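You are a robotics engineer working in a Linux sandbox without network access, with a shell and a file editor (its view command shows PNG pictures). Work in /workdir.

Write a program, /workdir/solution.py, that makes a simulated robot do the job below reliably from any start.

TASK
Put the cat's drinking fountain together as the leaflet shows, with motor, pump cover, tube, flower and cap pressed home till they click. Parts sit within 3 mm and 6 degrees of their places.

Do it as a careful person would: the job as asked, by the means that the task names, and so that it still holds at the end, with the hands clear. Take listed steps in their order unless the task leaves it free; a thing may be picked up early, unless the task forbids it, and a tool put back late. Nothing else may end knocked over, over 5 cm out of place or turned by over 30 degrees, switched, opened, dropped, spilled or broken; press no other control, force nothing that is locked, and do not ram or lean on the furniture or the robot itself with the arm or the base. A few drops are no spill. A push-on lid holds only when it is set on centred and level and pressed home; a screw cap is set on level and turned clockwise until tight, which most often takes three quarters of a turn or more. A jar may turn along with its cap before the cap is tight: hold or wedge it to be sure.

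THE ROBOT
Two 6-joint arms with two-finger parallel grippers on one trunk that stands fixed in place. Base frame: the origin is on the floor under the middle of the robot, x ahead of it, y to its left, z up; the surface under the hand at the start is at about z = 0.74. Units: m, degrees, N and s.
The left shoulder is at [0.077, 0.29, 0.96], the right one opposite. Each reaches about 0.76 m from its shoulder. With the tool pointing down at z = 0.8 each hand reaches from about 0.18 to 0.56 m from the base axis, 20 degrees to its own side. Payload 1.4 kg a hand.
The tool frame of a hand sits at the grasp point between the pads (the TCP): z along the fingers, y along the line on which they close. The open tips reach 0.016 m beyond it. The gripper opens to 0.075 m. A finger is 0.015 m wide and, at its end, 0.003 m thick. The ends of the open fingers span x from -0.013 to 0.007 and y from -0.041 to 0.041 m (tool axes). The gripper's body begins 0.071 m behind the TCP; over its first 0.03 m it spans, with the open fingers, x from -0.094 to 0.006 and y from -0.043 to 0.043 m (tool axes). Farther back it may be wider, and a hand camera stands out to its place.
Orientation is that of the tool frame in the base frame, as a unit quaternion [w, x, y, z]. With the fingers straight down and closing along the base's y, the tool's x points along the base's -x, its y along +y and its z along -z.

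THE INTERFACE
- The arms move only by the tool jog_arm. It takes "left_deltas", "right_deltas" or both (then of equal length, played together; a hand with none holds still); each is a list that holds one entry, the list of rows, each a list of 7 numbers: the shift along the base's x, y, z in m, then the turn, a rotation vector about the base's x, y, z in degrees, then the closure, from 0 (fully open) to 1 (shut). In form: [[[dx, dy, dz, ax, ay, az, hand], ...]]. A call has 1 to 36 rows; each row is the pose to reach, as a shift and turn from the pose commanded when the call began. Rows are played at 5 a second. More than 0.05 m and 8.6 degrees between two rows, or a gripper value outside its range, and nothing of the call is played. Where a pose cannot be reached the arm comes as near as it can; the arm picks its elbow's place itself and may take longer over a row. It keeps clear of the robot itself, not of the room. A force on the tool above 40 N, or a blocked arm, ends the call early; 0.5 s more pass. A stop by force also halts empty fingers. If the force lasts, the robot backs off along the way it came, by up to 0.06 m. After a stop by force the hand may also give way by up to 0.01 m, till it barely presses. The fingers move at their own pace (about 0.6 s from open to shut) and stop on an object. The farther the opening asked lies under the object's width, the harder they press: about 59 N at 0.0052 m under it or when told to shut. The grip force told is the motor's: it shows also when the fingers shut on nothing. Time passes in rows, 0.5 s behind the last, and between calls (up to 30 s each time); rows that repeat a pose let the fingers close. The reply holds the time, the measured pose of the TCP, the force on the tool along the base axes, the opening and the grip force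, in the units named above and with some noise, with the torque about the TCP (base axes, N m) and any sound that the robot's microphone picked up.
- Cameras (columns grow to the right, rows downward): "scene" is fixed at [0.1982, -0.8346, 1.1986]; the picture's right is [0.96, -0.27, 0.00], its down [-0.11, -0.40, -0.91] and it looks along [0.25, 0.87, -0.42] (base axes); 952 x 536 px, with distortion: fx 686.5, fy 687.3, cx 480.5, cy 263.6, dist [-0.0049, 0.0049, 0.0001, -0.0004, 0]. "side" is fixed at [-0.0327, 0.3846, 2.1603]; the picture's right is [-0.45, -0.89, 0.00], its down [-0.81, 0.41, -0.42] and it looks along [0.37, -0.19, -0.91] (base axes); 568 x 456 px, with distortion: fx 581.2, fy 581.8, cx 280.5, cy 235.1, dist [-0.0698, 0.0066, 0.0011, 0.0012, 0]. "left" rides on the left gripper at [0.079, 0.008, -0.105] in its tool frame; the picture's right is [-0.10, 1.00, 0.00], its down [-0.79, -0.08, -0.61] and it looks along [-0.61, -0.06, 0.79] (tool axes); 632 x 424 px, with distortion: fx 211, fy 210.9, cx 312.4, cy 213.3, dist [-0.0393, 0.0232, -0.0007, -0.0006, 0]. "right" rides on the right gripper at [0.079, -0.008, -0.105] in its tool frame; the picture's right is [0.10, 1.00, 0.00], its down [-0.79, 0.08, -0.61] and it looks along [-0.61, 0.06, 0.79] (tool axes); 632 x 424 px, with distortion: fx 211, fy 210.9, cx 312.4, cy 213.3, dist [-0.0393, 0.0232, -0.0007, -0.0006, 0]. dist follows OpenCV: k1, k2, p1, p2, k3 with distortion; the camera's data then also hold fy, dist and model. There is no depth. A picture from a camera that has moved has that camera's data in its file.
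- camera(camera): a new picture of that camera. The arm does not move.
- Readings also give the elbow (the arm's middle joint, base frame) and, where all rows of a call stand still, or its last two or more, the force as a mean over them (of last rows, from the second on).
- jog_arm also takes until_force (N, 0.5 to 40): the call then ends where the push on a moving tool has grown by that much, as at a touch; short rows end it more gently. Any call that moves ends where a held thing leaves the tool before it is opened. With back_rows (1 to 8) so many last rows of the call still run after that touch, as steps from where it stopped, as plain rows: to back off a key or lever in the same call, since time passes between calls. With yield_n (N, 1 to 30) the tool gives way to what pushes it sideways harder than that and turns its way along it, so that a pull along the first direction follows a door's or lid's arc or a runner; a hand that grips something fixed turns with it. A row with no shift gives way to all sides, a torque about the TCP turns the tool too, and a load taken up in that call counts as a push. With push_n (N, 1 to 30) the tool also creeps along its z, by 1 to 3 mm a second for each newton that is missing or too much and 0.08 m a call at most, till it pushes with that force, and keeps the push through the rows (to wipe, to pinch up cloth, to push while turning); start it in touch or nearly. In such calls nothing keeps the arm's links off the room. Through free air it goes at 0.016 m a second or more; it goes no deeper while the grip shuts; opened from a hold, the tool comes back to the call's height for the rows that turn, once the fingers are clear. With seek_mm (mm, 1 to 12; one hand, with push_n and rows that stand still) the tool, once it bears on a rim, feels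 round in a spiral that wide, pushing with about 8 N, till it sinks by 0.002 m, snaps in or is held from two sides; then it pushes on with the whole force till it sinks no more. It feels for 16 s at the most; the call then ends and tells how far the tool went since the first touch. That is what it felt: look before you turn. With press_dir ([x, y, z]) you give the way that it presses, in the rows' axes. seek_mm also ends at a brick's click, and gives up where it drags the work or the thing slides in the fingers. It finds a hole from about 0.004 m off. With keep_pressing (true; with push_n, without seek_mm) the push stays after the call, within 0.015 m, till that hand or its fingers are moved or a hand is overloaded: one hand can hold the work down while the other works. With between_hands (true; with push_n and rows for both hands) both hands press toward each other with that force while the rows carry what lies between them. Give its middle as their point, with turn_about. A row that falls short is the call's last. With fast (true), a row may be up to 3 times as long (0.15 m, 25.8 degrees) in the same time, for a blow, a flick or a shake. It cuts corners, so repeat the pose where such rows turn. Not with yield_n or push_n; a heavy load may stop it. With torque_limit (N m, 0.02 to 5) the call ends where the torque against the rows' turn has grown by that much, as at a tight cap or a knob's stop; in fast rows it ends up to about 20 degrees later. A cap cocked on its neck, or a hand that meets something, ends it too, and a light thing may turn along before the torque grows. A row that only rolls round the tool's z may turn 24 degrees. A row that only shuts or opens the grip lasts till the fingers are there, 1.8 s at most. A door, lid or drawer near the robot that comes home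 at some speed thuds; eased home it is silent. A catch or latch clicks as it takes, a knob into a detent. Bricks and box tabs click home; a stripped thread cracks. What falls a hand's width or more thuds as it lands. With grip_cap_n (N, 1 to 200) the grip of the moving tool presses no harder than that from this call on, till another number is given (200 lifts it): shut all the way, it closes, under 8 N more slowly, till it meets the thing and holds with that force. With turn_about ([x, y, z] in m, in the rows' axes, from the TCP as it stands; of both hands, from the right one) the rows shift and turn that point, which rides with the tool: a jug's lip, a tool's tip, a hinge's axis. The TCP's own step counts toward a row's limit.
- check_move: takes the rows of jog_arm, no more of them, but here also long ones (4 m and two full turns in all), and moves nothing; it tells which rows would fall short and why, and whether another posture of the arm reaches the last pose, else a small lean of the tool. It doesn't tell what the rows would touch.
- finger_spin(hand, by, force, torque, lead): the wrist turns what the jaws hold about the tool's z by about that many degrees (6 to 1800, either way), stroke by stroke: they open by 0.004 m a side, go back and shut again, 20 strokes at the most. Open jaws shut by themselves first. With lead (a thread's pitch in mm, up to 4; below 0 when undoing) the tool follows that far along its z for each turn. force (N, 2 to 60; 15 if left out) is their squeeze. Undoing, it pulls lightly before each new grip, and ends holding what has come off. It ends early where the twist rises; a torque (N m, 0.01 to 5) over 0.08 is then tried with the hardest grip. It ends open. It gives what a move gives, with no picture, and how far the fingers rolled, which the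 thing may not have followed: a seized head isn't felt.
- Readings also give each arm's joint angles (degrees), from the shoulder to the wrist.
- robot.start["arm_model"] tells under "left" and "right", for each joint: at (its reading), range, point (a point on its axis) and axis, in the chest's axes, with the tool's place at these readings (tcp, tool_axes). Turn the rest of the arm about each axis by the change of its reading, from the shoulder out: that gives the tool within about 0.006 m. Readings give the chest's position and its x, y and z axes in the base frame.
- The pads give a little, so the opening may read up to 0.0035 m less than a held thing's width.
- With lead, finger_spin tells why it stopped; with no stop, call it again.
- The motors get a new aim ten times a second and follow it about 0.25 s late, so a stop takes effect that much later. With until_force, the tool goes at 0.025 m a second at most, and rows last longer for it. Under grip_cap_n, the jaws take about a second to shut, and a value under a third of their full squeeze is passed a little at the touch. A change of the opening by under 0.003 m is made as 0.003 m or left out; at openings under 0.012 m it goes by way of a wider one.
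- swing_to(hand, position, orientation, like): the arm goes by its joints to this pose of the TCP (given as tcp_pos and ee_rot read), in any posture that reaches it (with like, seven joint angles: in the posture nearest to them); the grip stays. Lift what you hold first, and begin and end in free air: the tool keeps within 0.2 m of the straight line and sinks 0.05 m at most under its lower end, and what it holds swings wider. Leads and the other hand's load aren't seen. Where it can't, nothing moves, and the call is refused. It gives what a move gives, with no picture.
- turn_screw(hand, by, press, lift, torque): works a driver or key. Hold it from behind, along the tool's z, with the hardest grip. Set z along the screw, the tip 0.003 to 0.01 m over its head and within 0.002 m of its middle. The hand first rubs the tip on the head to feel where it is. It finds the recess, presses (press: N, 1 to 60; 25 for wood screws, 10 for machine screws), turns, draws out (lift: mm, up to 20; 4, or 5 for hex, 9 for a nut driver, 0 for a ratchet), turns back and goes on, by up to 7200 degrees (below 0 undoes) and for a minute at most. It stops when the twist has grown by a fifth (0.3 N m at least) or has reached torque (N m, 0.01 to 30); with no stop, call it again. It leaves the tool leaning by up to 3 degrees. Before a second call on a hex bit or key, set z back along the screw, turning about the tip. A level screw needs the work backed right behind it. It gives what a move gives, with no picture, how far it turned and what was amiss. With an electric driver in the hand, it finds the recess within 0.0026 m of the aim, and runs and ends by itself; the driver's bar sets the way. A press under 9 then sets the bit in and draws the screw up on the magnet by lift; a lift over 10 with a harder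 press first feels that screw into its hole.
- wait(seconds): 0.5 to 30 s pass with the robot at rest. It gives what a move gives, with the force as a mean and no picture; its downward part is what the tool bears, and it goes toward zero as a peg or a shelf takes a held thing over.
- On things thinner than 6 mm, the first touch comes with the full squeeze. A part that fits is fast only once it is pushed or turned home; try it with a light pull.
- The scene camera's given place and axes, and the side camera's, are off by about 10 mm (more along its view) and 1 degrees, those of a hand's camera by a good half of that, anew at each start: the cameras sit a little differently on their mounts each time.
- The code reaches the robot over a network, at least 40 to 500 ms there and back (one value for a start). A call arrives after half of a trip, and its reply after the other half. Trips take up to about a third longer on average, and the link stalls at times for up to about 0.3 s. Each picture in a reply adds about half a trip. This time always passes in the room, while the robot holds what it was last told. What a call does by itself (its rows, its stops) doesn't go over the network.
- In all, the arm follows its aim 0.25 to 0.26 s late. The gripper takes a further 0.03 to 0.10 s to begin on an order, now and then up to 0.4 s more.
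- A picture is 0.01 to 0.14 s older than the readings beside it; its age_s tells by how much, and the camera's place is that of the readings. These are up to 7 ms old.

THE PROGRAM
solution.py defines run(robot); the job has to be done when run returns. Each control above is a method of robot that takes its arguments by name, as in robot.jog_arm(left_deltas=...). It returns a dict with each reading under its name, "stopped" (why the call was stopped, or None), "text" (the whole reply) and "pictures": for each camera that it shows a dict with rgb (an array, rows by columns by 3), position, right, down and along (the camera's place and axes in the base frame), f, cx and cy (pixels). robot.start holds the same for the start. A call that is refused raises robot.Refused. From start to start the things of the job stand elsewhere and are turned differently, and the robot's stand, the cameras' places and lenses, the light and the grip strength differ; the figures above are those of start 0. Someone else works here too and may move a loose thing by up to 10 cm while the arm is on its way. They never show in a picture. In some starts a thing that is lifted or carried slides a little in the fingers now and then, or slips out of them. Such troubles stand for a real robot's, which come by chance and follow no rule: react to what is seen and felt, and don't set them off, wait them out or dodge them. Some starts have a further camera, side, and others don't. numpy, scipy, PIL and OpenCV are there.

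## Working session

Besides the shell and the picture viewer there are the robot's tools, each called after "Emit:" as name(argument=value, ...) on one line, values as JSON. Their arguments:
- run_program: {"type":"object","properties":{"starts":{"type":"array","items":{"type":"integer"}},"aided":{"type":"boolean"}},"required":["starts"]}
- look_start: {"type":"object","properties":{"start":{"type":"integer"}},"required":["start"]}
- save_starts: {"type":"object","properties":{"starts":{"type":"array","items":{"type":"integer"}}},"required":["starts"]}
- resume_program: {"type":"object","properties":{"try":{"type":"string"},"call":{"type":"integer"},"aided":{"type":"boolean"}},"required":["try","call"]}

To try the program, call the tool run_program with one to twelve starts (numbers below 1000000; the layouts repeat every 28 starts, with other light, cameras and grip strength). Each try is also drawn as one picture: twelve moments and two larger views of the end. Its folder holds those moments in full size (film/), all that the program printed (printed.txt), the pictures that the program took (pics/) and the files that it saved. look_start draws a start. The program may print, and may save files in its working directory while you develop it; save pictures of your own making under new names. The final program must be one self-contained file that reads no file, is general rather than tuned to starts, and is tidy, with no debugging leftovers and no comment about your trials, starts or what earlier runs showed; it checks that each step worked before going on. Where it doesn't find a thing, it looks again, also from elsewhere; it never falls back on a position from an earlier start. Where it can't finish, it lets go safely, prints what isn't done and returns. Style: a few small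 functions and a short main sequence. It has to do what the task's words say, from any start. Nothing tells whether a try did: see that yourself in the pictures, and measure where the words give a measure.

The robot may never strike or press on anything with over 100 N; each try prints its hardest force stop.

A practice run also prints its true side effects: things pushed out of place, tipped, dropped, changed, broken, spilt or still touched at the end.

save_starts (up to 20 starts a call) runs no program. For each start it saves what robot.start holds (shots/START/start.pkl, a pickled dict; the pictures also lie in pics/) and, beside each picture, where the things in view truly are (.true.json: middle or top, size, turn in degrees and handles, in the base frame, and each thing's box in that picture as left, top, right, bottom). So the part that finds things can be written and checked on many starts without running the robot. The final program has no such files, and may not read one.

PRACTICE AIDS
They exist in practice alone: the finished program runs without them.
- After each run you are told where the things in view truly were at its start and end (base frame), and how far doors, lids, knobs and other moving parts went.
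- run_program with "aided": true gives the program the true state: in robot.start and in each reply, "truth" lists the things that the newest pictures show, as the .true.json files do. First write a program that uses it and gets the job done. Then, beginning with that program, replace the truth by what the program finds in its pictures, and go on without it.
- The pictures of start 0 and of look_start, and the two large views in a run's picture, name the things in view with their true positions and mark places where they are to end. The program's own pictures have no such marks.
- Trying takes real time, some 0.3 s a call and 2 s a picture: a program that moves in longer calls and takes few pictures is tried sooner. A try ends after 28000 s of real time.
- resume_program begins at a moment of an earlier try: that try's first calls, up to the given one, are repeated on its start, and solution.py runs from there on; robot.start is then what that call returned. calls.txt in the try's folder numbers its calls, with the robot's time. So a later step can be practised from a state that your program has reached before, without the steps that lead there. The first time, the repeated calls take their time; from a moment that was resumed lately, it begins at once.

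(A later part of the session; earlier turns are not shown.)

```bash
cd /workdir; cat src/d_find* src/f_survey* src/g_clear*
```

```text
# ---------------------------------------------------------------- finding parts by colour

# Warmth, tint and brightness (logarithms, against the table's wood): from, to.
COLOURS = {
    'wood': ((-.1, .09), (-.035, .035), (-.8, .4)),
    'teal': ((-.7, -.36), (-.18, -.02), (-.9, .5)),
    'blue': ((-1.1, -.46), (.07, .3), (-1.3, .2)),
    'red': ((-.02, .6), (.2, .8), (-1.6, 0)),
    'yellow': ((.1, .8), (-.7, -.18), (-.6, .7)),
    'green': ((-.4, .03), (-.7, -.09), (-1.1, .3)),
    'beige': ((-.23, -.12), (-.03, .02), (-.1, .6)),
    'white': ((-.42, -.22), (0, .09), (.05, 1)),
    'grey': ((-.44, -.27), (.02, .1), (-.42, .22)),
    'pale': ((-.42, -.2), (0, .09), (-.5, 1)),
    'black': ((-.46, -.15), (-.01, .11), (-1.8, -.45))}
CELL = 4.0
GRID = np.stack(np.meshgrid(np.arange(120, 930, CELL), np.arange(-780, 780, CELL), [TABLE], indexing='ij'), -1)[:, :, 0]

Sighting = namedtuple('Sighting', 'thing view quality')


def shades(view):
    """The picture in warmth, tint and brightness against the table's wood."""
    red, green, blue = np.log(cv2.GaussianBlur(view.rgb, (0, 0), .7) + 8).transpose(2, 0, 1)
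    image = np.dstack([(red - blue) / 2, (red + blue) / 2 - green, green])
    points = GRID[::3, 45:-45:3].reshape(-1, 3)
    values = sample(image, view.project(points)[None])[0]
    wood = view.shows(points) & (values[:, 0] > .26) & (values[:, 2] > 3.9)
    return image - np.median(values[wood], 0) if wood.any() else image


def likeness(image, colour):
    excess = [np.maximum(low - channel, channel - high) / soft
              for channel, (low, high), soft in zip(cv2.split(image), COLOURS[colour], (.05, .03, .2))]
    return np.clip(1 - np.maximum.reduce(excess), 0, 1)


def plan_view(view, image, level):
    """The image laid out over the grid at a level, and where it is seen well."""
    points = (GRID + [0, 0, level - TABLE]).astype(np.float32)
    near = norm(points - view.eye, axis=-1) < 580
    pixels = np.zeros(near.shape + (2,), np.float32)
    pixels[near] = view.project(points[near])
    return sample(image, pixels), sample(view.clear, pixels, cv2.INTER_NEAREST)


def bare_wood(view, image):
    values, seen = plan_view(view, image, TABLE)
    return likeness(values, 'wood') * seen


def stencils(kind, pose, level):
    """Averaging masks for a level cut through a resting part: its face, a band round that, the table round it."""
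    count = int((1.42 * kind.radius + kind.height / 2 + 12) / CELL)
    steps = CELL * np.arange(-count, count + 1)
    points = apply(inv(pose), np.stack(np.meshgrid(steps, steps, [level], indexing='ij'), -1)[:, :, 0])
    face = kind.solids[0]
    away = outside(face, points)
    hole = (spread(face, points) < face.inner) & (pose[2, 2] > .6) & (not face.square)
    return [np.float32(mask / mask.sum()) for mask in ((away < 0) & ~hole, (away >= 0) & (away < 4), (away > 4) & (away < 12))]


def candidates(view, image, wood, kind, lying):
    """Poses where the picture has a patch of the part's colour, shape and size on the wood, best first."""
    face, rest = kind.solids[0], resting(kind, lying)
    level = Thing(kind, rest).middle[2] if lying else TABLE + face.high - (6 if kind is ROTOR else 1.5)
    values, seen = plan_view(view, image, level)
    colour, green = (likeness(values, name) * seen for name in (face.colour, 'green'))
    if kind is BASIN:
        colour *= likeness(plan_view(view, image, TABLE + 2)[0], face.colour)
    poses = turn('z', np.arange(0, 180, 12) if lying else np.arange(0, 90, 7.5) if kind.square else [0]) @ rest
    masks = [stencils(kind, pose, level) for pose in poses]
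    scores = np.array([cv2.filter2D(colour, -1, inside - around, borderType=cv2.BORDER_CONSTANT)
                       for inside, _, around in masks])
    best, found = scores.max(0), []
    for i, j in np.argwhere((best > .25) & (best == cv2.dilate(best, np.ones((9, 9))))):
        k = scores[:, i, j].argmax()
        _, band, around = masks[k]
        score = best[i, j] * min(1, (cv2.getRectSubPix(wood, around.shape, (float(j), float(i))) * around).sum() / .4)
        if kind is FILTER:
            score *= min(1, (cv2.getRectSubPix(green, band.shape, (float(j), float(i))) * band).sum() / .25)
        if score > .25:
            found.append((shift(*GRID[i, j, :2]) @ poses[k], score))
    return sorted(found, key=lambda entry: -entry[1])[:1 + len(kind.seats)]


def on_table(thing, doubt, lift=.2, tilt=.1, spin=4):
    """A thing's freedom where it rests on the table."""
    return Body([thing], shift(*thing.middle), (doubt, doubt, lift, tilt, tilt, spin))


def sightings(view, sought):
    """All places where the picture may show the sought parts (kind, lying), each fitted and rated."""
    image, found = shades(view), []
    wood = bare_wood(view, image)
    for kind, lying in sought:
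        for pose, score in candidates(view, image, wood, kind, lying):
            middle = Thing(kind, pose).middle
            for angle in (0, 180) if lying else kind.turns:
                thing = Thing(kind, shift(*middle) @ turn('z', angle) @ shift(*-middle) @ pose)
                for _ in range(2 * kind.square):
                    fit(view, [on_table(thing, 8, 1.4, 1, 8)], [thing])
                match = fit(view, [on_table(thing, 6 if lying else 3, 5, 2, 8)], [thing], search=False)[thing]
                if match.count > 15:
                    found.append(Sighting(thing, view, score * match.share ** 2))
    return found


# ---------------------------------------------------------------- surveying the table

def spot_of(sighting, error):
    """Where a sighted thing's middle lies in the plane, if the arm's readings have this error."""
    thing, view = sighting.thing, sighting.view
    tool = view.arm.truly(view.reading, error)
    eye, middle = apply(tool @ inv(view.tool), np.array([view.eye, thing.middle]))
    height = Thing(thing.kind, resting(thing.kind, thing.lying)).middle[2]
    return (eye + (middle - eye) * (height - eye[2]) / (middle[2] - eye[2]))[:2]


def agree(one, other, within):
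    axis = 2 if one.lying else 0
    turned_alike = one.pose[:3, axis] @ other.pose[:3, axis] > .9 or not (one.lying or one.kind is BASIN)
    return one.kind is other.kind and one.lying == other.lying and turned_alike and norm(one.middle - other.middle) < within


def choose(found, wanted, within=14, taken=(), least=.1):
    """The wanted kinds' most likely things, each as its best sightings from the different views."""
    groups = []
    for seed in found:
        alike = sorted((other for other in found if agree(seed.thing, other.thing, within)), key=lambda other: other.quality)
        groups.append(sorted({other.view: other for other in alike}.values(), key=lambda other: -other.quality))
    wanted, taken, chosen = list(wanted), list(taken), []
    for group in sorted(groups, key=lambda group: -sum(sighting.quality ** 2 for sighting in group)):
        thing = group[0].thing
        free = all(norm((thing.middle - other.middle)[:2]) > .9 * (thing.kind.radius + other.kind.radius) for other in taken)
        if thing.kind in wanted and free and sum(sighting.quality ** 2 for sighting in group) > least:
            wanted.remove(thing.kind)
            taken.append(thing)
            chosen.append(group)
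    return chosen


def calibrate(arms, views):
    """Finds the arms' errors roughly, as those that put each part in one place from all views."""
    marks = (SLEEVE, FLOAT, CARTRIDGE, CAP, FLOWER, MOTOR, COVER, HOLDER, DISH)
    found = [sighting for view in views for sighting in sightings(view, [(kind, False) for kind in marks])]
    groups = choose([sighting for sighting in found if sighting.quality > .3], marks, within=70)

    def misfit(values):
        errors = dict(zip(arms, values.reshape(2, 9) * ARM_DOUBT))
        spots = [np.array([spot_of(sighting, errors[sighting.view.arm]) for sighting in group]) for group in groups]
        drift = [step_between(view.reading, view.arm.truly(view.reading, errors[view.arm]))[:3] for view in views]
        return np.concatenate([(spot - spot.mean(0)).ravel() / 2.5 for spot in spots] + [values, np.ravel(drift) / 12])

    values = least_squares(misfit, np.zeros(18), loss='soft_l1', max_nfev=12).x
    for arm, error in zip(arms, values.reshape(2, 9) * ARM_DOUBT):
        arm.error, arm.error_spread = error, np.diag(ARM_DOUBT / 3) ** 2


def settled(sighting):
    """The pose of a sighted thing, put exactly to rest on the table."""
    thing = sighting.thing
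    axis = thing.pose[:3, 2 if thing.lying else 0]
    spot = spot_of(sighting, sighting.view.arm.error)
    return shift(*spot) @ turn('z', angle_of(axis[1], axis[0])) @ resting(thing.kind, thing.lying)


# ---------------------------------------------------------------- keeping clear

FINE = CELL / 2
BENCH = 172, 430, 892      # how far forward, sideways and up the robot keeps its hands off its own stand
FINGER_BACK = np.r_[FINGER_INNER, [(-60, 2, -34), (-80, 2, -46), (-96, 2, -54)]]


def along_line(corners, spacing):
    corners = np.array(corners, float)
    return np.concatenate([np.linspace(a, b, int(norm(b - a) / spacing) + 1, endpoint=False)
                           for a, b in zip(corners, corners[1:])] + [corners[-1:]])


def lattice(xs, ys, zs):
    return np.stack(np.meshgrid(xs, ys, zs), -1).reshape(-1, 3)


@cache
def hand_points(opening):
    """Points all over the gripper, its camera and the camera's line of sight (tool axes)."""
    finger = np.concatenate([along_line(line, 9) for line in (FINGER_OUTER, FINGER_BACK, FINGER_BACK + [0, 4, 0],
                                                              [(6, 0, 10), (6, 0, -66)])])
    palm = lattice(np.linspace(-94, 6, 7), np.linspace(-46, 46, 6), [-66])
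    wrist = np.r_[lattice([-78, -10], [-30, 30], [-110, -160, -200, -240]), lattice([-140, -110], [-35, 0, 35], [-135, -195])]
    camera = unit(lattice([-1, 0, 1], [-1, 0, 1], [0, 1])) * [22, 30, 22] + [88, 0, -120]
    lines = [along_line([(-10, 0, -113), (70, 0, -113)], 12), along_line([(16, 0, -35), (79, 0, -105)], 9)]
    return np.concatenate(both_fingers(finger, opening) + [palm, wrist, camera] + lines)


@cache
def skin_points(kind, spacing):
    """Points all over a part's outside."""
    pieces = []
    for solid in kind.solids:
        across, up = (np.linspace(low, high, int((high - low) / spacing) + 2)
                      for low, high in ((-solid.outer, solid.outer), (solid.low, solid.high)))
        points = lattice(across, across, up)
        out = spread(solid._replace(x=0, y=0), points)
        points[:, :2] *= (np.clip(out, solid.inner, solid.outer) / (out + 1e-9))[:, None]
        skin = (out > solid.outer - spacing) | (out >= solid.inner - spacing) & np.isin(points[:, 2], up[[0, -1]])
        pieces.append(points[skin] + [solid.x, solid.y, 0])
    return np.concatenate(pieces)


def cells_of(points):
    index = np.floor((points[..., :2] - GRID[0, 0, :2]) / FINE + 1).astype(int)
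    return np.clip(index[..., 0], 0, 2 * len(GRID) - 1), np.clip(index[..., 1], 0, 2 * len(GRID[0]) - 1)


def disc(radius):
    return cv2.getStructuringElement(cv2.MORPH_ELLIPSE, (2 * round(radius / FINE) + 1,) * 2)


def height_map(things):
    heights = np.zeros((2 * len(GRID), 2 * len(GRID[0])), np.float32)
    for thing in things:
        points = apply(thing.pose, skin_points(thing.kind, 1.4))
        np.maximum.at(heights, cells_of(points), np.float32(points[:, 2] - TABLE))
    return heights


def table_map(views, things):
    """Where the table is: the bare wood that the views show, and the things that stand on it."""
    wood = np.max([bare_wood(view, shades(view)) for view in views], 0)
    wood = np.kron(cv2.blur(wood, (3, 3)), np.ones((2, 2))) > .6
    table = cv2.morphologyEx(np.uint8(wood | (cv2.dilate(height_map(things), disc(8)) > 0)), cv2.MORPH_CLOSE, disc(22))
    patches, _ = ndimage.label(ndimage.binary_fill_holes(cv2.morphologyEx(table, cv2.MORPH_OPEN, disc(14))))
    return patches == np.bincount(patches[patches > 0], minlength=2).argmax()


def room_map(table):
    """The heights of what may stand round the table: all behind and beside it is taken for a wall."""
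    before = np.cumsum(table[::-1], 0)[::-1] > 0
    return np.float32(np.clip(8 * (FINE * ndimage.distance_transform_edt(~before) - 6), 0, 600))


def over_bench(points, margin):
    """How far points have to rise to be clear of the robot's stand."""
    near = (points[..., 0] < BENCH[0] + margin) & (abs(points[..., 1]) < BENCH[1] + margin)
    return near * (BENCH[2] + margin - points[..., 2])


class Ground:
    """The heights over the table of what a hand has to keep clear of."""

    def __init__(self, things, room):
        heights, self.room = height_map(things), room
        self.grown = cache(lambda margin: cv2.dilate(heights, disc(margin)))

    def crowding(self, points):
        """A cost for each set of points: the higher, the nearer they come to something."""
        cells, above = cells_of(points), points[..., 2] - TABLE
        limits = ((self.grown(2), 1, 25), (self.grown(6), 2, 1), (self.grown(12), 3, .3), (self.room, -9, 2))
        cost = sum(weight * np.sqrt((heights[cells] + spare > above).sum(-1)) for heights, spare, weight in limits)
        return np.where(over_bench(points, 0).max(-1) > 0, np.inf, cost)

    def lift(self, points):
        """How far each set of points has to rise to pass well over everything."""
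        needed = np.maximum(self.grown(24)[cells_of(points)] + 20, 55)
        return np.maximum(needed + TABLE - points[..., 2], over_bench(points, 5)).max(-1).clip(0)
```

```bash
cd /workdir; cat src/h_world* src/i_plan*
```

```text
# ---------------------------------------------------------------- what is known of the workplace

def overall(matches):
    count = sum(match.count for match in matches.values())
    return Match(count, sum(match.count * match.share for match in matches.values()) / max(count, 1))


class Workplace:
    """The arms, the table and the parts on it, kept up to date with each picture."""

    def __init__(self, robot):
        self.arms = [Arm(robot, 'left'), Arm(robot, 'right')]
        self.fountain = []          # the basin, then the parts that sit in it
        self.loose = []
        self.lost = []              # things that are not where they were
        self.seen = []              # the things that the last picture showed where they are taken to be
        self.site = np.zeros(3)     # where the basin was last found to stand well
        self.table = height_map([]) > 0
        self.room = height_map([])

    @property
    def things(self):
        return self.fountain + self.loose

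    @property
    def basin(self):
        return self.fountain[0]

    @property
    def clicks_due(self):
        return sum(thing.kind.clicks for thing in self.fountain) - sum(arm.clicks for arm in self.arms)

    def other(self, arm):
        return self.arms[arm is self.arms[0]]

    def nearest(self, point):
        return min(self.arms, key=lambda arm: arm.distance(point))

    def ground(self, without=None):
        return Ground([thing for thing in self.things if thing is not without], self.room)

    def look(self, arm, pushed=False):
        view = arm.view()
        if arm.held:
            if arm.width < arm.held.kind.width - 6:
                raise Trouble(f'the {arm.held.kind.name} has slipped')
            self.match_held(view, pushed)
        if arm.held and self.other(arm).post == 'watching':
            view = self.watch(arm, view)
        else:
            self.match(view)
        if arm.held:
            arm.held.pose = arm.tool @ arm.grip
        return view

    def match_held(self, view, pushed):
        """Finds how the held part lies in the fingers. A push may swivel it there; its distance hardly shows."""
        arm, thing = view.arm, view.arm.held
        frame, closing = view.tool @ shift(z=PAD), view.tool[:3, 1]
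        axis = unit(np.cross(np.cross(closing, (view.tool @ arm.grip)[:3, 2]), closing))
        frame[:3, :3] = np.c_[np.cross(closing, axis), closing, axis]

        def fitted(swivel, doubt=(.5, 1.4, .7, 2, 2)):
            thing.pose = frame @ turn('y', swivel) @ inv(frame) @ view.tool @ arm.grip
            body = Body([thing], frame, (1 if thing.kind.square else .04, *doubt))
            return fit(view, [body], self.things)[thing].share, thing.pose

        share, pose = fitted(0)
        others = [fitted(swivel) for swivel in (-5, 5) if pushed or share < .55]
        others += [fitted(0, (.5, 4, 1, 8, 4))] if share < .55 else []
        thing.pose = max([(max(share + (.08 if pushed else .2), .6), pose)] + others, key=lambda entry: entry[0])[1]
        arm.held_share = share
        arm.grip = inv(view.tool) @ thing.pose

    def watch(self, arm, own_view):
        """Finds a held part from the other hand, for it hides the fountain from its own."""
        thing, view, lift = arm.held, self.other(arm).view(), 4
        self.match(view)
        if thing.kind is DISH and thing.pose[2, 3] < TABLE + DISH.home + 14:
            # How far the tube stands out of the dish's collar tells the dish's height.
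            tube = Thing(TUBE, shift(*thing.pose[:2, 3], TABLE + TUBE.home))
            if fit(own_view, [on_table(tube, .7, 4, 0, 0)], [tube, thing])[tube].share > .5:
                thing.pose, lift = raised(thing.pose, TABLE + TUBE.home - tube.pose[2, 3]), .1
        if fit(view, [on_table(thing, 4, lift, 1, 1.5)], self.things)[thing].share > .45 or lift < 1:
            arm.learn(arm.reading, thing.pose @ inv(arm.grip))
        return view

    def match(self, view):
        """Finds where the tool is among the things, and looks for those that are not in their places."""
        held = [arm.held for arm in self.arms]
        groups = [self.fountain] + [[thing] for thing in self.loose if thing not in held and norm(thing.middle - view.eye) < 450]
        tool, poses, doubt = view.tool, [thing.pose for thing in self.things], view.arm.doubt(view.reading)
        doubt *= view.arm.post != 'watching'
        groups, missed, self.seen = [group for group in groups if group], [], []
        while groups:
            matches = fit(view, [on_table(group[0], 2.5, spin=1.5)._replace(things=group) for group in groups], self.things, doubt)
            matches = [overall({thing: matches[thing] for thing in group}) for group in groups]
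            self.shares = {group[0]: match for group, match in zip(groups, matches)}
            poor = [count > 0 and share < .45 for count, share in matches]
            if not any(poor):
                self.seen = [thing for group, match in zip(groups, matches) if match.count >= 12 for thing in group]
                view.arm.learn(view.reading, view.tool)
                break
            missed += [group for group, match, bad in zip(groups, matches, poor) if bad and match.count >= 20]
            groups = [group for group, bad in zip(groups, poor) if not bad]
            view.tool = tool
            for thing, pose in zip(self.things, poses):
                thing.pose = pose
        for group in missed:
            if self.follow(view, group):
                self.seen += group
            else:
                group[0].misses += 1
                if group[0].misses > 3:
                    self.lose(group[0])
        for thing in self.seen:
            thing.misses = 0

    def follow(self, view, group):
        """Looks for a thing that may have been moved: a large one by its outline, a small one by its colour."""
        thing, poses = group[0], [member.pose for member in group]
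        if thing.kind.square:
            for doubt in (10, 44):
                match = overall(fit(view, [on_table(thing, doubt, spin=3)._replace(things=group)], self.things))
                if match.count > 150 and match.share > .6:
                    return True
                for member, pose in zip(group, poses):
                    member.pose = pose
            return False
        found = [sighting for sighting in sightings(view, [(thing.kind, thing.lying)])
                 if sighting.quality > .45 and norm(sighting.thing.middle - thing.middle) < 130]
        for best, *_ in choose(found, [thing.kind], taken=[other for other in self.things if other is not thing]):
            thing.pose = settled(best)
        return thing.pose is not poses[0]

    def lose(self, thing):
        """Takes it that a thing is not where it was."""
        thing.misses = 4
        self.loose = [other for other in self.loose if other is not thing]
        self.lost = [other for other in self.lost if other is not thing] + [thing]

    def missing(self):
        kinds = [BASIN] + STEPS
        for thing in self.things:
            kinds.remove(thing.kind)
        return kinds

    def complete(self):
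        return not self.missing() and self.basin.misses < 4

    def take_in(self, found, least=.1):
        """Adds the missing things that the sightings show."""
        for best, *_ in choose(found, self.missing(), taken=self.things, least=least):
            (self.fountain if best.thing.kind is BASIN else self.loose).append(Thing(best.thing.kind, settled(best)))


# ---------------------------------------------------------------- planning

HOP = 3.0       # the cost of setting a part down on the way and gripping it anew
TAKE, LEAVE = 16, 10    # how much wider than a part the fingers open to take it, and to leave it in its seat


def grasp_at(height, lean):
    """The tool's pose in a part's frame when it has this lean and its fingertips are at this height."""
    tip = 5 * np.cos(np.radians(lean)) + 6 * abs(np.sin(np.radians(lean)))
    return shift(z=height + tip) @ pointing(0, lean) @ shift(z=-PAD)


def grasps_for(thing):
    kind = thing.kind
    leans = range(-120, 121, 5) if thing.lying else range(0 if kind.square else -50, 51, 5)
    return np.array([turn('z', spin) @ grasp_at(kind.grip, lean)
                     for lean in leans for spin in range(0, 90 if kind.square else 1, 15)])


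def spins_for(kind):
    """The turns about its axis that leave a part as it is."""
    return turn('z', np.arange(0, 360, 90 if kind.square else 15))


def strain(arm, tools, ground, opening, rise, seat=False, most=25):
    """How awkward the tool's poses are to come down to from rise mm higher; endless where they cannot be had."""
    cost = np.full(len(tools), np.inf)
    leeway = np.minimum(arm.leeway(tools), arm.leeway(raised(tools, rise)))
    fine = leeway > 0
    tools = tools[fine]
    lean, wrist = angle_of(-tools[:, 2, 0], -tools[:, 2, 2]), arm.joints_for(tools)[:, 4:] - [90, 0]
    cost[fine] = (ground.crowding(apply(np.float32(tools), np.float32(hand_points(min(opening, WIDEST)))))
                  + ((lean - 8) / (14 if seat else 45)) ** 2 + ((wrist / [60, 140]) ** 2).sum(1)
                  + 2 * np.maximum(1 - leeway[fine] / 25, 0) ** 2)
    return np.where(cost < most, cost, np.inf)


def strain_at(arm, kind, places, grasps, ground, seat=False, most=25):
    """The same for each place, each grasp of a part there and each spin, if the fingers point down and close level."""
    holds = spins_for(kind) @ grasps[:, None]
    upward = np.einsum('pi,gsij->jpgs', places[:, 2, :3], holds[..., :3, 1:3])
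    slant = np.where(places[:, 2, 2] > .6, .15, .55)[:, None, None]
    place, grasp, spin = fine = np.nonzero((abs(upward[0]) < slant) & (upward[1] < -.55))
    opening, rise = (LEAVE, max(kind.mouth + 12, 85) - kind.home) if seat else (TAKE, 20)
    cost = np.full(upward.shape[1:], np.inf)
    tools = raised(places[place] @ holds[grasp, spin], kind.drop * seat)
    cost[fine] = strain(arm, tools, ground, kind.width + opening, rise, seat, most)
    return cost


def free_places(work, thing, ground, barred=False):
    """Poses in which a part can rest on the table, clear of its edge and of all else."""
    kind = thing.kind
    free = (cv2.erode(np.uint8(work.table), disc(16)) > 0) & (ground.grown(12) == 0) & ~np.asarray(barred)
    spots = GRID[::7, ::7].reshape(-1, 3) * [1, 1, 0]
    spots = spots[free[cells_of(spots)] & (np.min([arm.distance(spots) for arm in work.arms], 0) < 580)]
    rests = list(turn('z', np.arange(0, 90 if kind.square else 1, 15)) @ resting(kind))
    if thing.lying:
        rests += list(turn('z', np.arange(0, 360, 30)) @ resting(kind, True))
    skin, found = skin_points(kind, 10), []
    for rest in rests:
        places = shifted(np.tile(rest, (len(spots), 1, 1)), spots)
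        places = places[free[cells_of(apply(places, skin))].all(-1)]
        places = places[np.argsort(norm(places[:, :3, 3] - (work.basin.middle + thing.middle) / 2, axis=1))]
        found.append(places[:100 if kind.square else 200] if rest[2, 2] > .6 else places[:120:4])
    return np.concatenate(found)


def free_seats(work, kind):
    """The seats for a part that are still empty, in the basin's frame."""
    seats = [shift(x, y, kind.home) for x, y in kind.seats]
    taken = [(inv(work.basin.pose) @ thing.pose)[:3, 3] for thing in work.fountain if thing.kind is kind]
    return np.array([seat for seat in seats if all(norm(seat[:3, 3] - spot) > 10 for spot in taken)])


Move = namedtuple('Move', 'arm grasp place is_seat')


def next_move(work, thing, barred=None):
    """The first move on the easiest way for a part to its seat, or else out of a barred area.

    The way may lead over places on the table where the part is gripped anew or by the other hand.
    """
    kind, ground, grasps = thing.kind, work.ground(thing), grasps_for(thing)

    def costs(places, seat=False):
        return np.stack([strain_at(arm, kind, places, grasps, ground, seat) for arm in work.arms], 1)

    here, tools = costs(thing.pose[None])[0], thing.pose @ spins_for(kind) @ grasps[:, None]
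    for arm, tool in thing.failed:
        here[work.arms.index(arm)] += 4 * (np.einsum('gsij,ij->gs', tools[..., :3, :3], tool[:3, :3]) > 2.8)
    if barred is None:
        goals = free_seats(work, kind)
        at_goals = costs(work.basin.pose @ goals, True).min(-1)
    else:
        goals = free_places(work, thing, ground, barred)
        at_goals = costs(goals).min(-1)
        at_goals += at_goals.min((1, 2), keepdims=True, initial=np.inf)
    onward = direct = at_goals.min(0, initial=np.inf)
    if (here.min(-1) + direct).min() >= here.min() + direct.min() + HOP:
        stops = free_places(work, thing, ground)
        at_stops = costs(stops).min(-1)
        for _ in range(2):
            via = at_stops + (at_stops + onward).min((1, 2), keepdims=True, initial=np.inf) + HOP
            onward = np.minimum(direct, via.min(0, initial=np.inf))
    total = here + onward[..., None]
    if np.isinf(total.min()):
        return None
    hand, grasp, spin = np.unravel_index(total.argmin(), total.shape)
    arrives = direct[hand, grasp] <= onward[hand, grasp]
    place = goals[at_goals[:, hand, grasp].argmin()] if arrives else stops[via[:, hand, grasp].argmin()]
    return Move(work.arms[hand], spins_for(kind)[spin] @ grasps[grasp], place, arrives and barred is None)


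def spun_to_suit(work, arm, places, seat=False):
    """Which of the places suits the part as it lies in the fingers, and turned how."""
    kind = arm.held.kind
    cost = strain_at(arm, kind, places, inv(arm.grip)[None], work.ground(arm.held), seat, 120)[:, 0]
    if np.isinf(cost.min(initial=np.inf)):
        raise Trouble(f'the {kind.name} lies badly in the fingers')
    place, spin = np.unravel_index(cost.argmin(), cost.shape)
    return places[place] @ spins_for(kind)[spin]


def swept(thing, by, margin):
    """The part of the table that a thing passes over when it is shifted, with a margin."""
    points = apply(thing.pose, skin_points(thing.kind, 10))
    area = outline_mask(height_map([]).shape, [np.c_[cells_of(np.r_[points, points + by])[::-1]]])
    return cv2.dilate(area, disc(margin)) > 0


def in_the_way(work, area):
    return [thing for thing in work.loose if area[cells_of(apply(thing.pose, skin_points(thing.kind, 10)))].any()]


def hindrance(work, basin):
    """How awkward a fountain in this place makes it to take the farthest parts, and to get at the seats by its wall."""
    ground = Ground([basin] + [Thing(kind, raised(basin.pose, kind.home)) for kind in (SLEEVE, TUBE)], work.room)
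    far = [thing for thing in work.loose if work.nearest(thing.middle).distance(thing.middle) > 530 and not thing.lying]
    seated = [Thing(kind, basin.pose @ shift(*kind.seats[0], kind.home)) for kind in (CARTRIDGE, FLOAT)]
    return sum(min(15, *(strain_at(arm, thing.kind, thing.pose[None], grasps_for(thing), ground, thing in seated).min()
                         for arm in work.arms)) for thing in far + seated)


def basin_shift(work):
    """The shift of the basin that brings it well within reach and disturbs the fewest parts."""
    def effort(by):
        left, right = (arm.distance(work.basin.middle + by) for arm in work.arms)
        reach = (.12 * max(min(left, right) - 510, 0) + np.interp(left, (510, 545, 590), (0, 1.5, 7))
                 + np.interp(right, (530, 570, 610), (0, 1.5, 6)))
        if not by.any():
            return reach
        if not work.table[cells_of(apply(shifted(work.basin.pose, by), lattice([-88, 88], [-88, 88], [0])))].all():
            return np.inf
        aside = in_the_way(work, swept(work.basin, by, 14))
        return reach + 1.5 + norm(by) / 70 + sum(1 + 5 * thing.kind.square for thing in aside)

    shifts = lattice(np.arange(-150, 1, 10.0), np.arange(-120, 121, 20.0), [0])
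    options = sorted(((effort(by), by) for by in shifts), key=lambda option: option[0])[:60]
    return min(options, key=lambda option: option[0] + hindrance(work, Thing(BASIN, shifted(work.basin.pose, option[1]))))[1]


def wall_grasp(work, by):
    """The arm and the grasp of the basin's wall with which it is best shifted."""
    grasps = np.array([turn('z', wall) @ shift(along, side * 77.6) @ grasp_at(BASIN.grip, lean) for wall in range(0, 360, 90)
                       for side in (-1, 1) for along in range(-45, 46, 15) for lean in range(0, 41, 5)])
    tools, ground = work.basin.pose @ grasps, work.ground(work.basin)
    cost = np.array([strain(arm, tools, ground, 30, 35) + strain(arm, shifted(tools, by), ground, 30, 35) for arm in work.arms])
    if np.isinf(cost.min()):
        raise Trouble('the basin is out of reach')
    hand, grasp = np.unravel_index(cost.argmin(), cost.shape)
    return work.arms[hand], grasps[grasp]


def dragging_grasp(work, arm, thing):
    """The pose of the shut fingers, in a far part's frame, from which they come down on its top or behind its rim."""
    top = apply(thing.pose, skin_points(thing.kind, 10))[:, 2].max()
    spot = shift(*thing.middle[:2], top + 6) @ turn('z', arm.heading(thing.middle))
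    if thing.kind.square:
        spot = spot @ shift(-58 / abs((inv(thing.pose) @ spot)[:2, 0]).max())
    tools = np.array([spot @ pointing(0, lean) @ turn('z', roll) @ shift(z=-TIP) for lean in range(20, 66, 5) for roll in (-90, 90)])
    cost = strain(arm, tools, work.ground(thing), 0, 20)
    if np.isinf(cost.min()):
        work.lose(thing)
        raise Trouble(f'the {thing.kind.name} is out of reach')
    return inv(thing.pose) @ tools[cost.argmin()]


def pressing_grasp(work, thing):
    """The arm, the tool's pose in a seated part's frame and the opening with which fingertips best press on it."""
    ground = work.ground(thing)
    for height, opening in thing.kind.faces:
        grasps = np.concatenate([spins_for(thing.kind) @ grasp_at(height + 2, lean) for lean in range(0, 46, 5)])
        cost = np.array([sum(strain(arm, thing.pose @ grasps, ground, opening + wider, 30, True) for wider in (0, 8))
                         for arm in work.arms])
        if np.isfinite(cost.min()):
            hand, grasp = np.unravel_index(cost.argmin(), cost.shape)
            return work.arms[hand], raised(grasps[grasp], 4), opening
    raise Trouble(f'the {thing.kind.name} is out of reach')
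```

```bash
cd /workdir; cat src/j_act* src/k_main*
```

```text
# ---------------------------------------------------------------- moving about

# Poses from which a hand looks at the table: bearing outward, distance from the arm's base, height, lean.
PARKING = (25, 270, 970, 0)
FIRST_TOUR = [PARKING, (-5, 310, 950, 5), (-35, 340, 950, 5), (-30, 490, 970, 22), (-3, 490, 970, 22), (22, 470, 970, 22)]
SECOND_TOUR = [(10, 520, 930, 25), (-15, 520, 930, 25), (-40, 500, 950, 22), (-22, 400, 940, 10), (10, 400, 920, 10),
               (15, 230, 930, -5), (-40, 250, 930, -5)]


def lookout(arm, bearing, distance, height, lean):
    return shift(*arm.base[:2]) @ turn('z', arm.side * bearing) @ shift(distance, 0, height) @ pointing(0, lean)


def lookouts_on(work, point):
    """Three lookouts, for the nearer arm, round a point."""
    arm = work.nearest(point)
    lean = np.clip((arm.distance(point) - 400) / 8, 0, 25)
    distance = np.clip(arm.distance(point) - 5 * lean, 260, 520)
    return [(arm, (np.clip(arm.side * arm.heading(point) + aside, -45, 30), distance, 940, lean)) for aside in (0, 12, -12)]


def travel(work, arm, goal, post=None):
    """Rises clear of everything and goes to above the goal, swinging where the arm is drawn in."""
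    ends = np.array([arm.tool, goal])
    joints = arm.joints_for(arm.within_reach(ends))
    far = arm.distance(ends[:, :3, 3]).argmax()
    via = np.r_[joints[far, 0], joints[1 - far, 1:4], joints[far, 4:]]
    way = arm.pose_for(along_line(np.array([joints[0], via, joints[1]]) * [2, 1.5, 1, 1, 1, 1], 7) / [2, 1.5, 1, 1, 1, 1])
    ground, points = work.ground(arm.held), hand_points(WIDEST)
    if arm.held:
        points = np.r_[points, apply(arm.grip, skin_points(arm.held.kind, 10))]
    for _ in range(2):
        heights = way[:, 2, 3] + ground.lift(apply(way, points))
        way[:, 2, 3] = np.minimum(np.maximum.accumulate(heights), np.maximum.accumulate(heights[::-1])[::-1])
        way = arm.within_reach(way)
    arm.post = None
    arm.move([way[0], way[0], *way])
    arm.post, arm.lag = post, np.zeros(3)


def park(work, arm):
    if arm.post != 'parked':
        travel(work, arm, lookout(arm, *PARKING), 'parked')


def go(work, arm, goal):
    """Goes to above the goal, with the other arm out of the way."""
    if work.other(arm).post == 'watching':
        park(work, arm)
    park(work, work.other(arm))
    travel(work, arm, goal)


def come_to_watch(work, arm, busy):
    """Brings a free hand to where it sees the fountain from above and aside, clear of the other hand's poses there."""
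    middle, others = work.basin.middle, apply(busy, hand_points(WIDEST)).reshape(-1, 3)
    posts = [shift(*middle[:2]) @ turn('z', arm.heading(middle)) @ shift(-back, aside * arm.side, 985) @ pointing(0, 15)
             for back, aside in sorted(product(range(60, 221, 20), (165, 185, 205)), key=sum)]
    arm.opening = WIDEST
    go(work, arm, max(posts, key=lambda post: min(cdist(apply(post, hand_points(WIDEST)), others).min(), 60)))
    arm.move([], rest=4)
    for _ in range(2):
        work.look(arm)
    if norm(work.basin.middle - middle) > 15:
        raise Moved('the basin has been moved')
    arm.post = 'watching'


def tour(work, lookouts):
    """Yields a view from each lookout, with the fingers wide open."""
    for arm, spot in lookouts:
        go(work, arm, lookout(arm, *spot))
        if arm.opening < WIDEST:
            arm.set_fingers(WIDEST)
        yield arm.view()


def sought(work, anyhow=False):
    kinds = dict.fromkeys(work.missing())
    return [(kind, lying) for kind in kinds for lying in (False, True) if lying == (kind is TUBE) or anyhow and not kind.square]


def survey(work):
    """Finds the table and the parts on it."""
    views = list(tour(work, product(work.arms, FIRST_TOUR)))
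    calibrate(work.arms, views)
    for view in views:
        view.tool = view.arm.truly(view.reading)
    work.take_in([sighting for view in views for sighting in sightings(view, sought(work))])
    for view in views:
        view.tool = view.arm.truly(view.reading)
        work.match(view)
    work.table = table_map(views, work.things)
    work.room = room_map(work.table)


def search(work):
    """Looks for the things that are missing: where they were last, then all over the table."""
    near = [spot for thing in work.lost for spot in lookouts_on(work, thing.middle)]
    found, views = [], tour(work, near + list(product(work.arms, SECOND_TOUR + FIRST_TOUR)))
    while not work.complete() and (view := next(views, None)):
        work.match(view)
        found += sightings(view, sought(work, anyhow=True))
        work.take_in(found, least=.3)
    work.take_in(found)
    work.lost = []


# ---------------------------------------------------------------- taking and leaving parts

# Where a part is tried on its seat, one after the other: along the camera's line of sight and across it.
TRIALS = ((0, 0), (-1.5, 0), (1.5, 0), (0, 1.5), (0, -1.5), (-3, 0), (3, 0), (0, 0))


def home_in(work, arm, goal, within, looks):
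    """Steers and looks by turns, till a picture shows the tool at its goal: the joints have play."""
    for _ in range(looks):
        arm.steer(arm.within_reach(goal()), .7 * within)
        work.look(arm)
        if arm.off(arm.within_reach(goal())) < within:
            break


def expect(work, thing):
    if thing not in work.seen:
        work.lose(work.basin if thing in work.fountain else thing)
        raise Trouble(f'the {thing.kind.name} is not where it was')


def close_in(work, arm, thing, grasp, opening):
    """Brings the open fingers round a thing, looking on the way down."""
    places = {other: other.middle for other in work.things}

    def over(gap):
        if any(other not in work.things or norm(other.middle - place) > 15 for other, place in places.items()):
            raise Moved('something has been moved')
        return raised(thing.pose @ grasp, gap)

    go(work, arm, over(30))
    arm.set_fingers(opening)
    work.look(arm)
    home_in(work, arm, lambda: over(25), 2.5, 4)
    expect(work, thing)
    home_in(work, arm, lambda: over(0), 1.6, 3)


def pick(work, arm, thing, grasp):
    kind = thing.kind
    close_in(work, arm, thing, grasp, kind.width + TAKE)
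    grip = inv(arm.tool) @ thing.pose
    arm.set_fingers(0, grip_cap_n=60 if kind.faces else 45 if kind.square else 25)
    if abs(arm.width - kind.width + 1.5) > 4:
        arm.set_fingers(kind.width + TAKE)
        raise Trouble(f'the fingers did not close on the {kind.name}')
    arm.held, arm.grip = thing, shifted(grip, [0, -apply(grip, np.array([0, 0, kind.grip + 7]))[1], 0])
    arm.rise(20)
    work.look(arm)


def foot_height(arm):
    """How high over the table the held part's foot is, or else the fingertips."""
    return (arm.tool @ (arm.grip if arm.held else shift(z=TIP)))[2, 3] - TABLE


def sink(arm, level, force):
    """Lowers the held part towards a level over the table, till it bears on something. The arm gives under a push."""
    free = min(arm.push, 2)
    for _ in range(30):
        push = max(arm.push - free, 0)
        gap = foot_height(arm) + push / 5 - level
        if gap < -2.5 or push > (force if gap < 4 else max(force, 9)):
            break
        arm.nudge([0, 0, -np.clip(gap / 2, 2.5, 7 if push < 3 else 3.5)], 3)


def unload(arm, lead=np.zeros(3)):
    """Takes the push off the hand, and with it the lead by which it was drawn in."""
    for _ in range(4):
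        if arm.push < 4:
            break
        arm.nudge([0, 0, arm.push / 1.8] - .75 * lead, 3)
        lead = lead / 4


def press(work, arm, more=0, force=33):
    """Pushes straight down till the fountain's parts have clicked, and so many more, or with all of that force."""
    lead = np.zeros(3)
    for _ in range(36):
        if work.clicks_due + more <= 0 or arm.push > force:
            break
        before, lead = lead, -arm.drift * (arm.push + 2) * (arm.push > 3)
        arm.nudge(lead - before - [0, 0, 2.5], 3)
    unload(arm, lead)


def release(work, arm, opening):
    """Lets go of the part and draws the fingers up off it."""
    arm.set_fingers(opening)
    kind, arm.held = arm.held.kind, None
    arm.rise(kind.height - kind.grip + 12)


def put_down(work, arm, places):
    """Stands the held part on the best of the places on the table."""
    thing, place = arm.held, spun_to_suit(work, arm, places)
    go(work, arm, raised(place, 25) @ inv(arm.grip))
    work.look(arm)
    for gap in (25, 6):
        home_in(work, arm, lambda: raised(place, gap) @ inv(arm.grip), 2.5, 2)
    sink(arm, place[2, 3] - TABLE, 3)
    thing.pose = shifted(place, ((arm.tool @ arm.grip)[:3, 3] - place[:3, 3]) * [1, 1, 0])
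    unload(arm)
    release(work, arm, thing.kind.width + TAKE)
    work.look(arm)


def let_go(work, arm):
    """Sets down whatever the hand still holds, however that lies in the fingers; it is then to be found anew."""
    thing = arm.held
    arm.move([], rest=5)
    thing.pose = arm.tool @ arm.grip
    if arm.holds:
        lowest = apply(thing.pose, skin_points(thing.kind, 10))[:, 2].min()
        upright = shift(*thing.middle[:2], lowest) @ turn('z', angle_of(thing.pose[1, 0], thing.pose[0, 0]))
        arm.grip, thing.pose = inv(arm.tool) @ upright, upright
        thing.pose = spun_to_suit(work, arm, free_places(work, thing, work.ground(thing)))
        go(work, arm, raised(thing.pose, 30) @ inv(arm.grip))
        goal = raised(thing.pose, 20) @ inv(arm.grip)
        work.match(arm.view())
        arm.steer(arm.within_reach(goal), 3)
        sink(arm, -5, 4)
        unload(arm)
    work.lose(thing)
    release(work, arm, arm.width + TAKE)


def drag(work, arm, thing, way):
    """Bears on a part with the shut fingers and draws it nearer."""
    close_in(work, arm, thing, dragging_grasp(work, arm, thing), 0)
    start, level = arm.tool, 3 if thing.kind.square else foot_height(arm) - 10
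    for _ in range(4):
        sink(arm, level, 7)
        arm.nudge(25 * way, 6)
    thing.pose = shifted(thing.pose, (arm.tool - start)[:3, 3] * [.7, .7, 0])
    arm.nudge(-arm.lag)
    arm.rise(70)
    work.look(arm)


def ease_toward(arm, goal):
    """Moves a wide part only a little toward its goal, and the dish toward its high side: it may lever the tube out."""
    offset = (goal - arm.tool)[:3, 3] * [1, 1, 0]
    tilt = arm.held.pose[:3, 2] * [1, 1, 0] * (arm.held.kind is DISH)
    arm.steer(shifted(goal, 1.3 * unit(offset - 160 * tilt) - offset), .8)


def gap_left(thing):
    """How far a part's foot is over its home, with what its tilt adds on the high side."""
    radius, level = (thing.kind.radius, .014) if thing.kind.square else (min(thing.kind.radius, 20), .035)
    return thing.pose[2, 3] - TABLE - thing.kind.home + radius * max(norm(thing.pose[2, :2]) - level, 0)


def enter(work, arm, seat):
    """Lowers the held part into its seat (a pose in the basin's frame), trying a little aside where it catches."""
    kind = arm.held.kind
    depth = kind.mouth - kind.home

    def over(height):
        return work.basin.pose @ raised(seat, height) @ inv(arm.grip)

    if kind.square:
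        come_to_watch(work, work.other(arm), np.array([over(height) for height in (0, depth / 2, depth + 15)]))
    else:
        park(work, work.other(arm))
    travel(work, arm, over(depth + 15))
    sight = unit((work.look(arm).eye - arm.held.middle) * [1, 1, 0])
    home_in(work, arm, lambda: over(max(depth + 12, 82 - kind.home)), 2, 3)
    expect(work, work.basin)
    gap = depth + 1
    for trial, aside in enumerate(np.dot(TRIALS, [sight, np.cross([0, 0, 1], sight)])):
        with suppress(Blocked):
            if kind.square and gap < depth - 15:
                ease_toward(arm, over(gap + 3))
            else:
                home_in(work, arm, lambda: shifted(over(gap + 3), aside * (gap > depth - 4)), .8, 8)
        sink(arm, kind.home + kind.drop - 3 * kind.square, 13 if kind is CARTRIDGE else 6)
        unload(arm)
        work.look(arm, pushed=True)
        gap = gap_left(arm.held)
        if gap - kind.drop < min(depth - 2, kind.proud + .25 * trial):
            return
        arm.rise(4)
    raise Trouble(f'the {kind.name} does not go into its seat')


def sits(work, arm, thing):
    """Tells whether a part has stayed in its seat. If not, its pose is that which the picture shows."""
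    view, seat = work.look(arm), thing.pose
    match = fit(view, [on_table(thing, 2, 2, 3, 1)], work.things)[thing]
    aside = norm(np.cross(thing.middle - Thing(thing.kind, seat).middle, unit(thing.middle - view.eye)))
    work.check = match, aside, step_between(seat, thing.pose)
    if match.count > 30 and match.share > .6 and (aside > 3 or thing.pose[2, 2] < np.cos(np.radians(5.5))):
        return False
    thing.pose = seat
    return True


def insert(work, arm, seat):
    """Puts the held part in its seat and lets go. The squat ones at the bottom are pressed home in the grip."""
    thing, kind = arm.held, arm.held.kind
    seat = inv(work.basin.pose) @ spun_to_suit(work, arm, work.basin.pose @ seat[None], True)
    enter(work, arm, seat)
    if kind in (MOTOR, COVER):
        press(work, arm, 1)
    release(work, arm, kind.width + LEAVE)
    thing.pose = work.basin.pose @ seat
    work.loose.remove(thing)
    work.fountain.append(thing)
    if not sits(work, arm, thing) and not kind.clicks:
        work.loose.append(work.fountain.pop())
    elif kind is CARTRIDGE:
        press_on(work, thing)


def press_on(work, thing):
    """Presses on a seated part with the fingertips: pressed in the grip, a tall one may lever a lower one out."""
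    arm, grasp, opening = pressing_grasp(work, thing)
    close_in(work, arm, thing, grasp, opening + 8)
    arm.set_fingers(opening)
    if thing.kind.clicks:
        press(work, arm)
    else:
        press(work, arm, 1, 22)
    arm.rise(8)
    arm.set_fingers(opening + 8)
    arm.rise(thing.pose[2, 3] - TABLE + thing.kind.height + 20 - foot_height(arm))


# ---------------------------------------------------------------- the job

def carry(work, thing, barred=None):
    """Makes the next move with a part on its way to its seat, or out of a barred area."""
    move = next_move(work, thing, barred)
    if move is None:
        if barred is not None:
            raise Trouble(f'the {thing.kind.name} is in the way')
        return fetch(work, thing)
    try:
        pick(work, move.arm, thing, move.grasp)
    except Moved:
        raise
    except Trouble:
        thing.failed += ((move.arm, thing.pose @ move.grasp),)
        raise
    if move.is_seat:
        insert(work, move.arm, move.place)
    else:
        put_down(work, move.arm, move.place[None])


def clear(work, thing, by, margin):
    """Carries the other parts out of the way along which a thing is to be shifted."""
    for _ in range(12):
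        if others := [other for other in in_the_way(work, swept(thing, by, margin)) if other is not thing]:
            carry(work, others[0], swept(thing, by, margin + 14))


def fetch(work, thing):
    """Makes room in front of a part that cannot be taken, and drags it nearer if it still cannot."""
    arm = work.nearest(thing.middle)
    way = unit((arm.base - thing.middle) * [1, 1, 0])
    clear(work, thing, (110 if thing.kind.square else 230) * way, max(14, 60 - thing.kind.radius))
    if next_move(work, thing) is None:
        drag(work, arm, thing, way)


def slide_basin(work, by):
    arm, grasp = wall_grasp(work, by)
    close_in(work, arm, work.basin, grasp, 30)
    arm.set_fingers(0, grip_cap_n=40)
    start = arm.tool
    for _ in range(2):
        arm.nudge((by - (arm.tool - start)[:3, 3]) * [1, 1, 0], 8)
    arm.nudge(-.6 * arm.lag * [1, 1, 0])
    work.basin.pose = shifted(work.basin.pose, (arm.tool - start)[:3, 3] * [1, 1, 0])
    arm.set_fingers(24)
    arm.rise(35)
    work.look(arm)
    expect(work, work.basin)


def set_basin(work):
    """Slides the basin to where the hands reach well into it, moving parts aside first."""
    by = basin_shift(work)
    if by.any():
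        clear(work, work.basin, by, 14)
        slide_basin(work, by)
    work.site = work.basin.middle


def advance(work, step):
    """Does the next thing that is needed for a step of the leaflet."""
    kind = STEPS[step]
    search(work)
    things = [thing for thing in work.loose if thing.kind is kind]
    if BASIN in work.missing():
        raise Trouble('the basin is nowhere to be seen')
    if norm(work.basin.middle - work.site) > 30 and step <= STEPS.index(HOLDER):
        set_basin(work)
    elif len(work.fountain) > step + 1:
        press_on(work, [thing for thing in work.fountain if thing.kind.clicks][-1])
    elif things:
        carry(work, things[0])
    else:
        raise Trouble(f'the {kind.name} is nowhere to be seen')


def free_hands(work):
    for arm in work.arms:
        if arm.held:
            let_go(work, arm)


def fit_part(work, step):
    """Tries till a step's part sits in the fountain and all has clicked. Tells whether it does."""
    for _ in range(14):
        try:
            free_hands(work)
            advance(work, step)
        except Trouble as trouble:
            print('Trying again:', trouble)
        if len(work.fountain) > step + 1 and work.clicks_due <= 0:
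            return True
    return False


def run(robot):
    work, done = Workplace(robot), 0
    survey(work)
    while done < len(STEPS) and fit_part(work, done):
        done += 1
    with suppress(Trouble):
        free_hands(work)
        for arm in work.arms:
            park(work, arm)
    print('Not fitted: ' + ', '.join(kind.name for kind in STEPS[done:]) if STEPS[done:] else 'The fountain is put together.')
```

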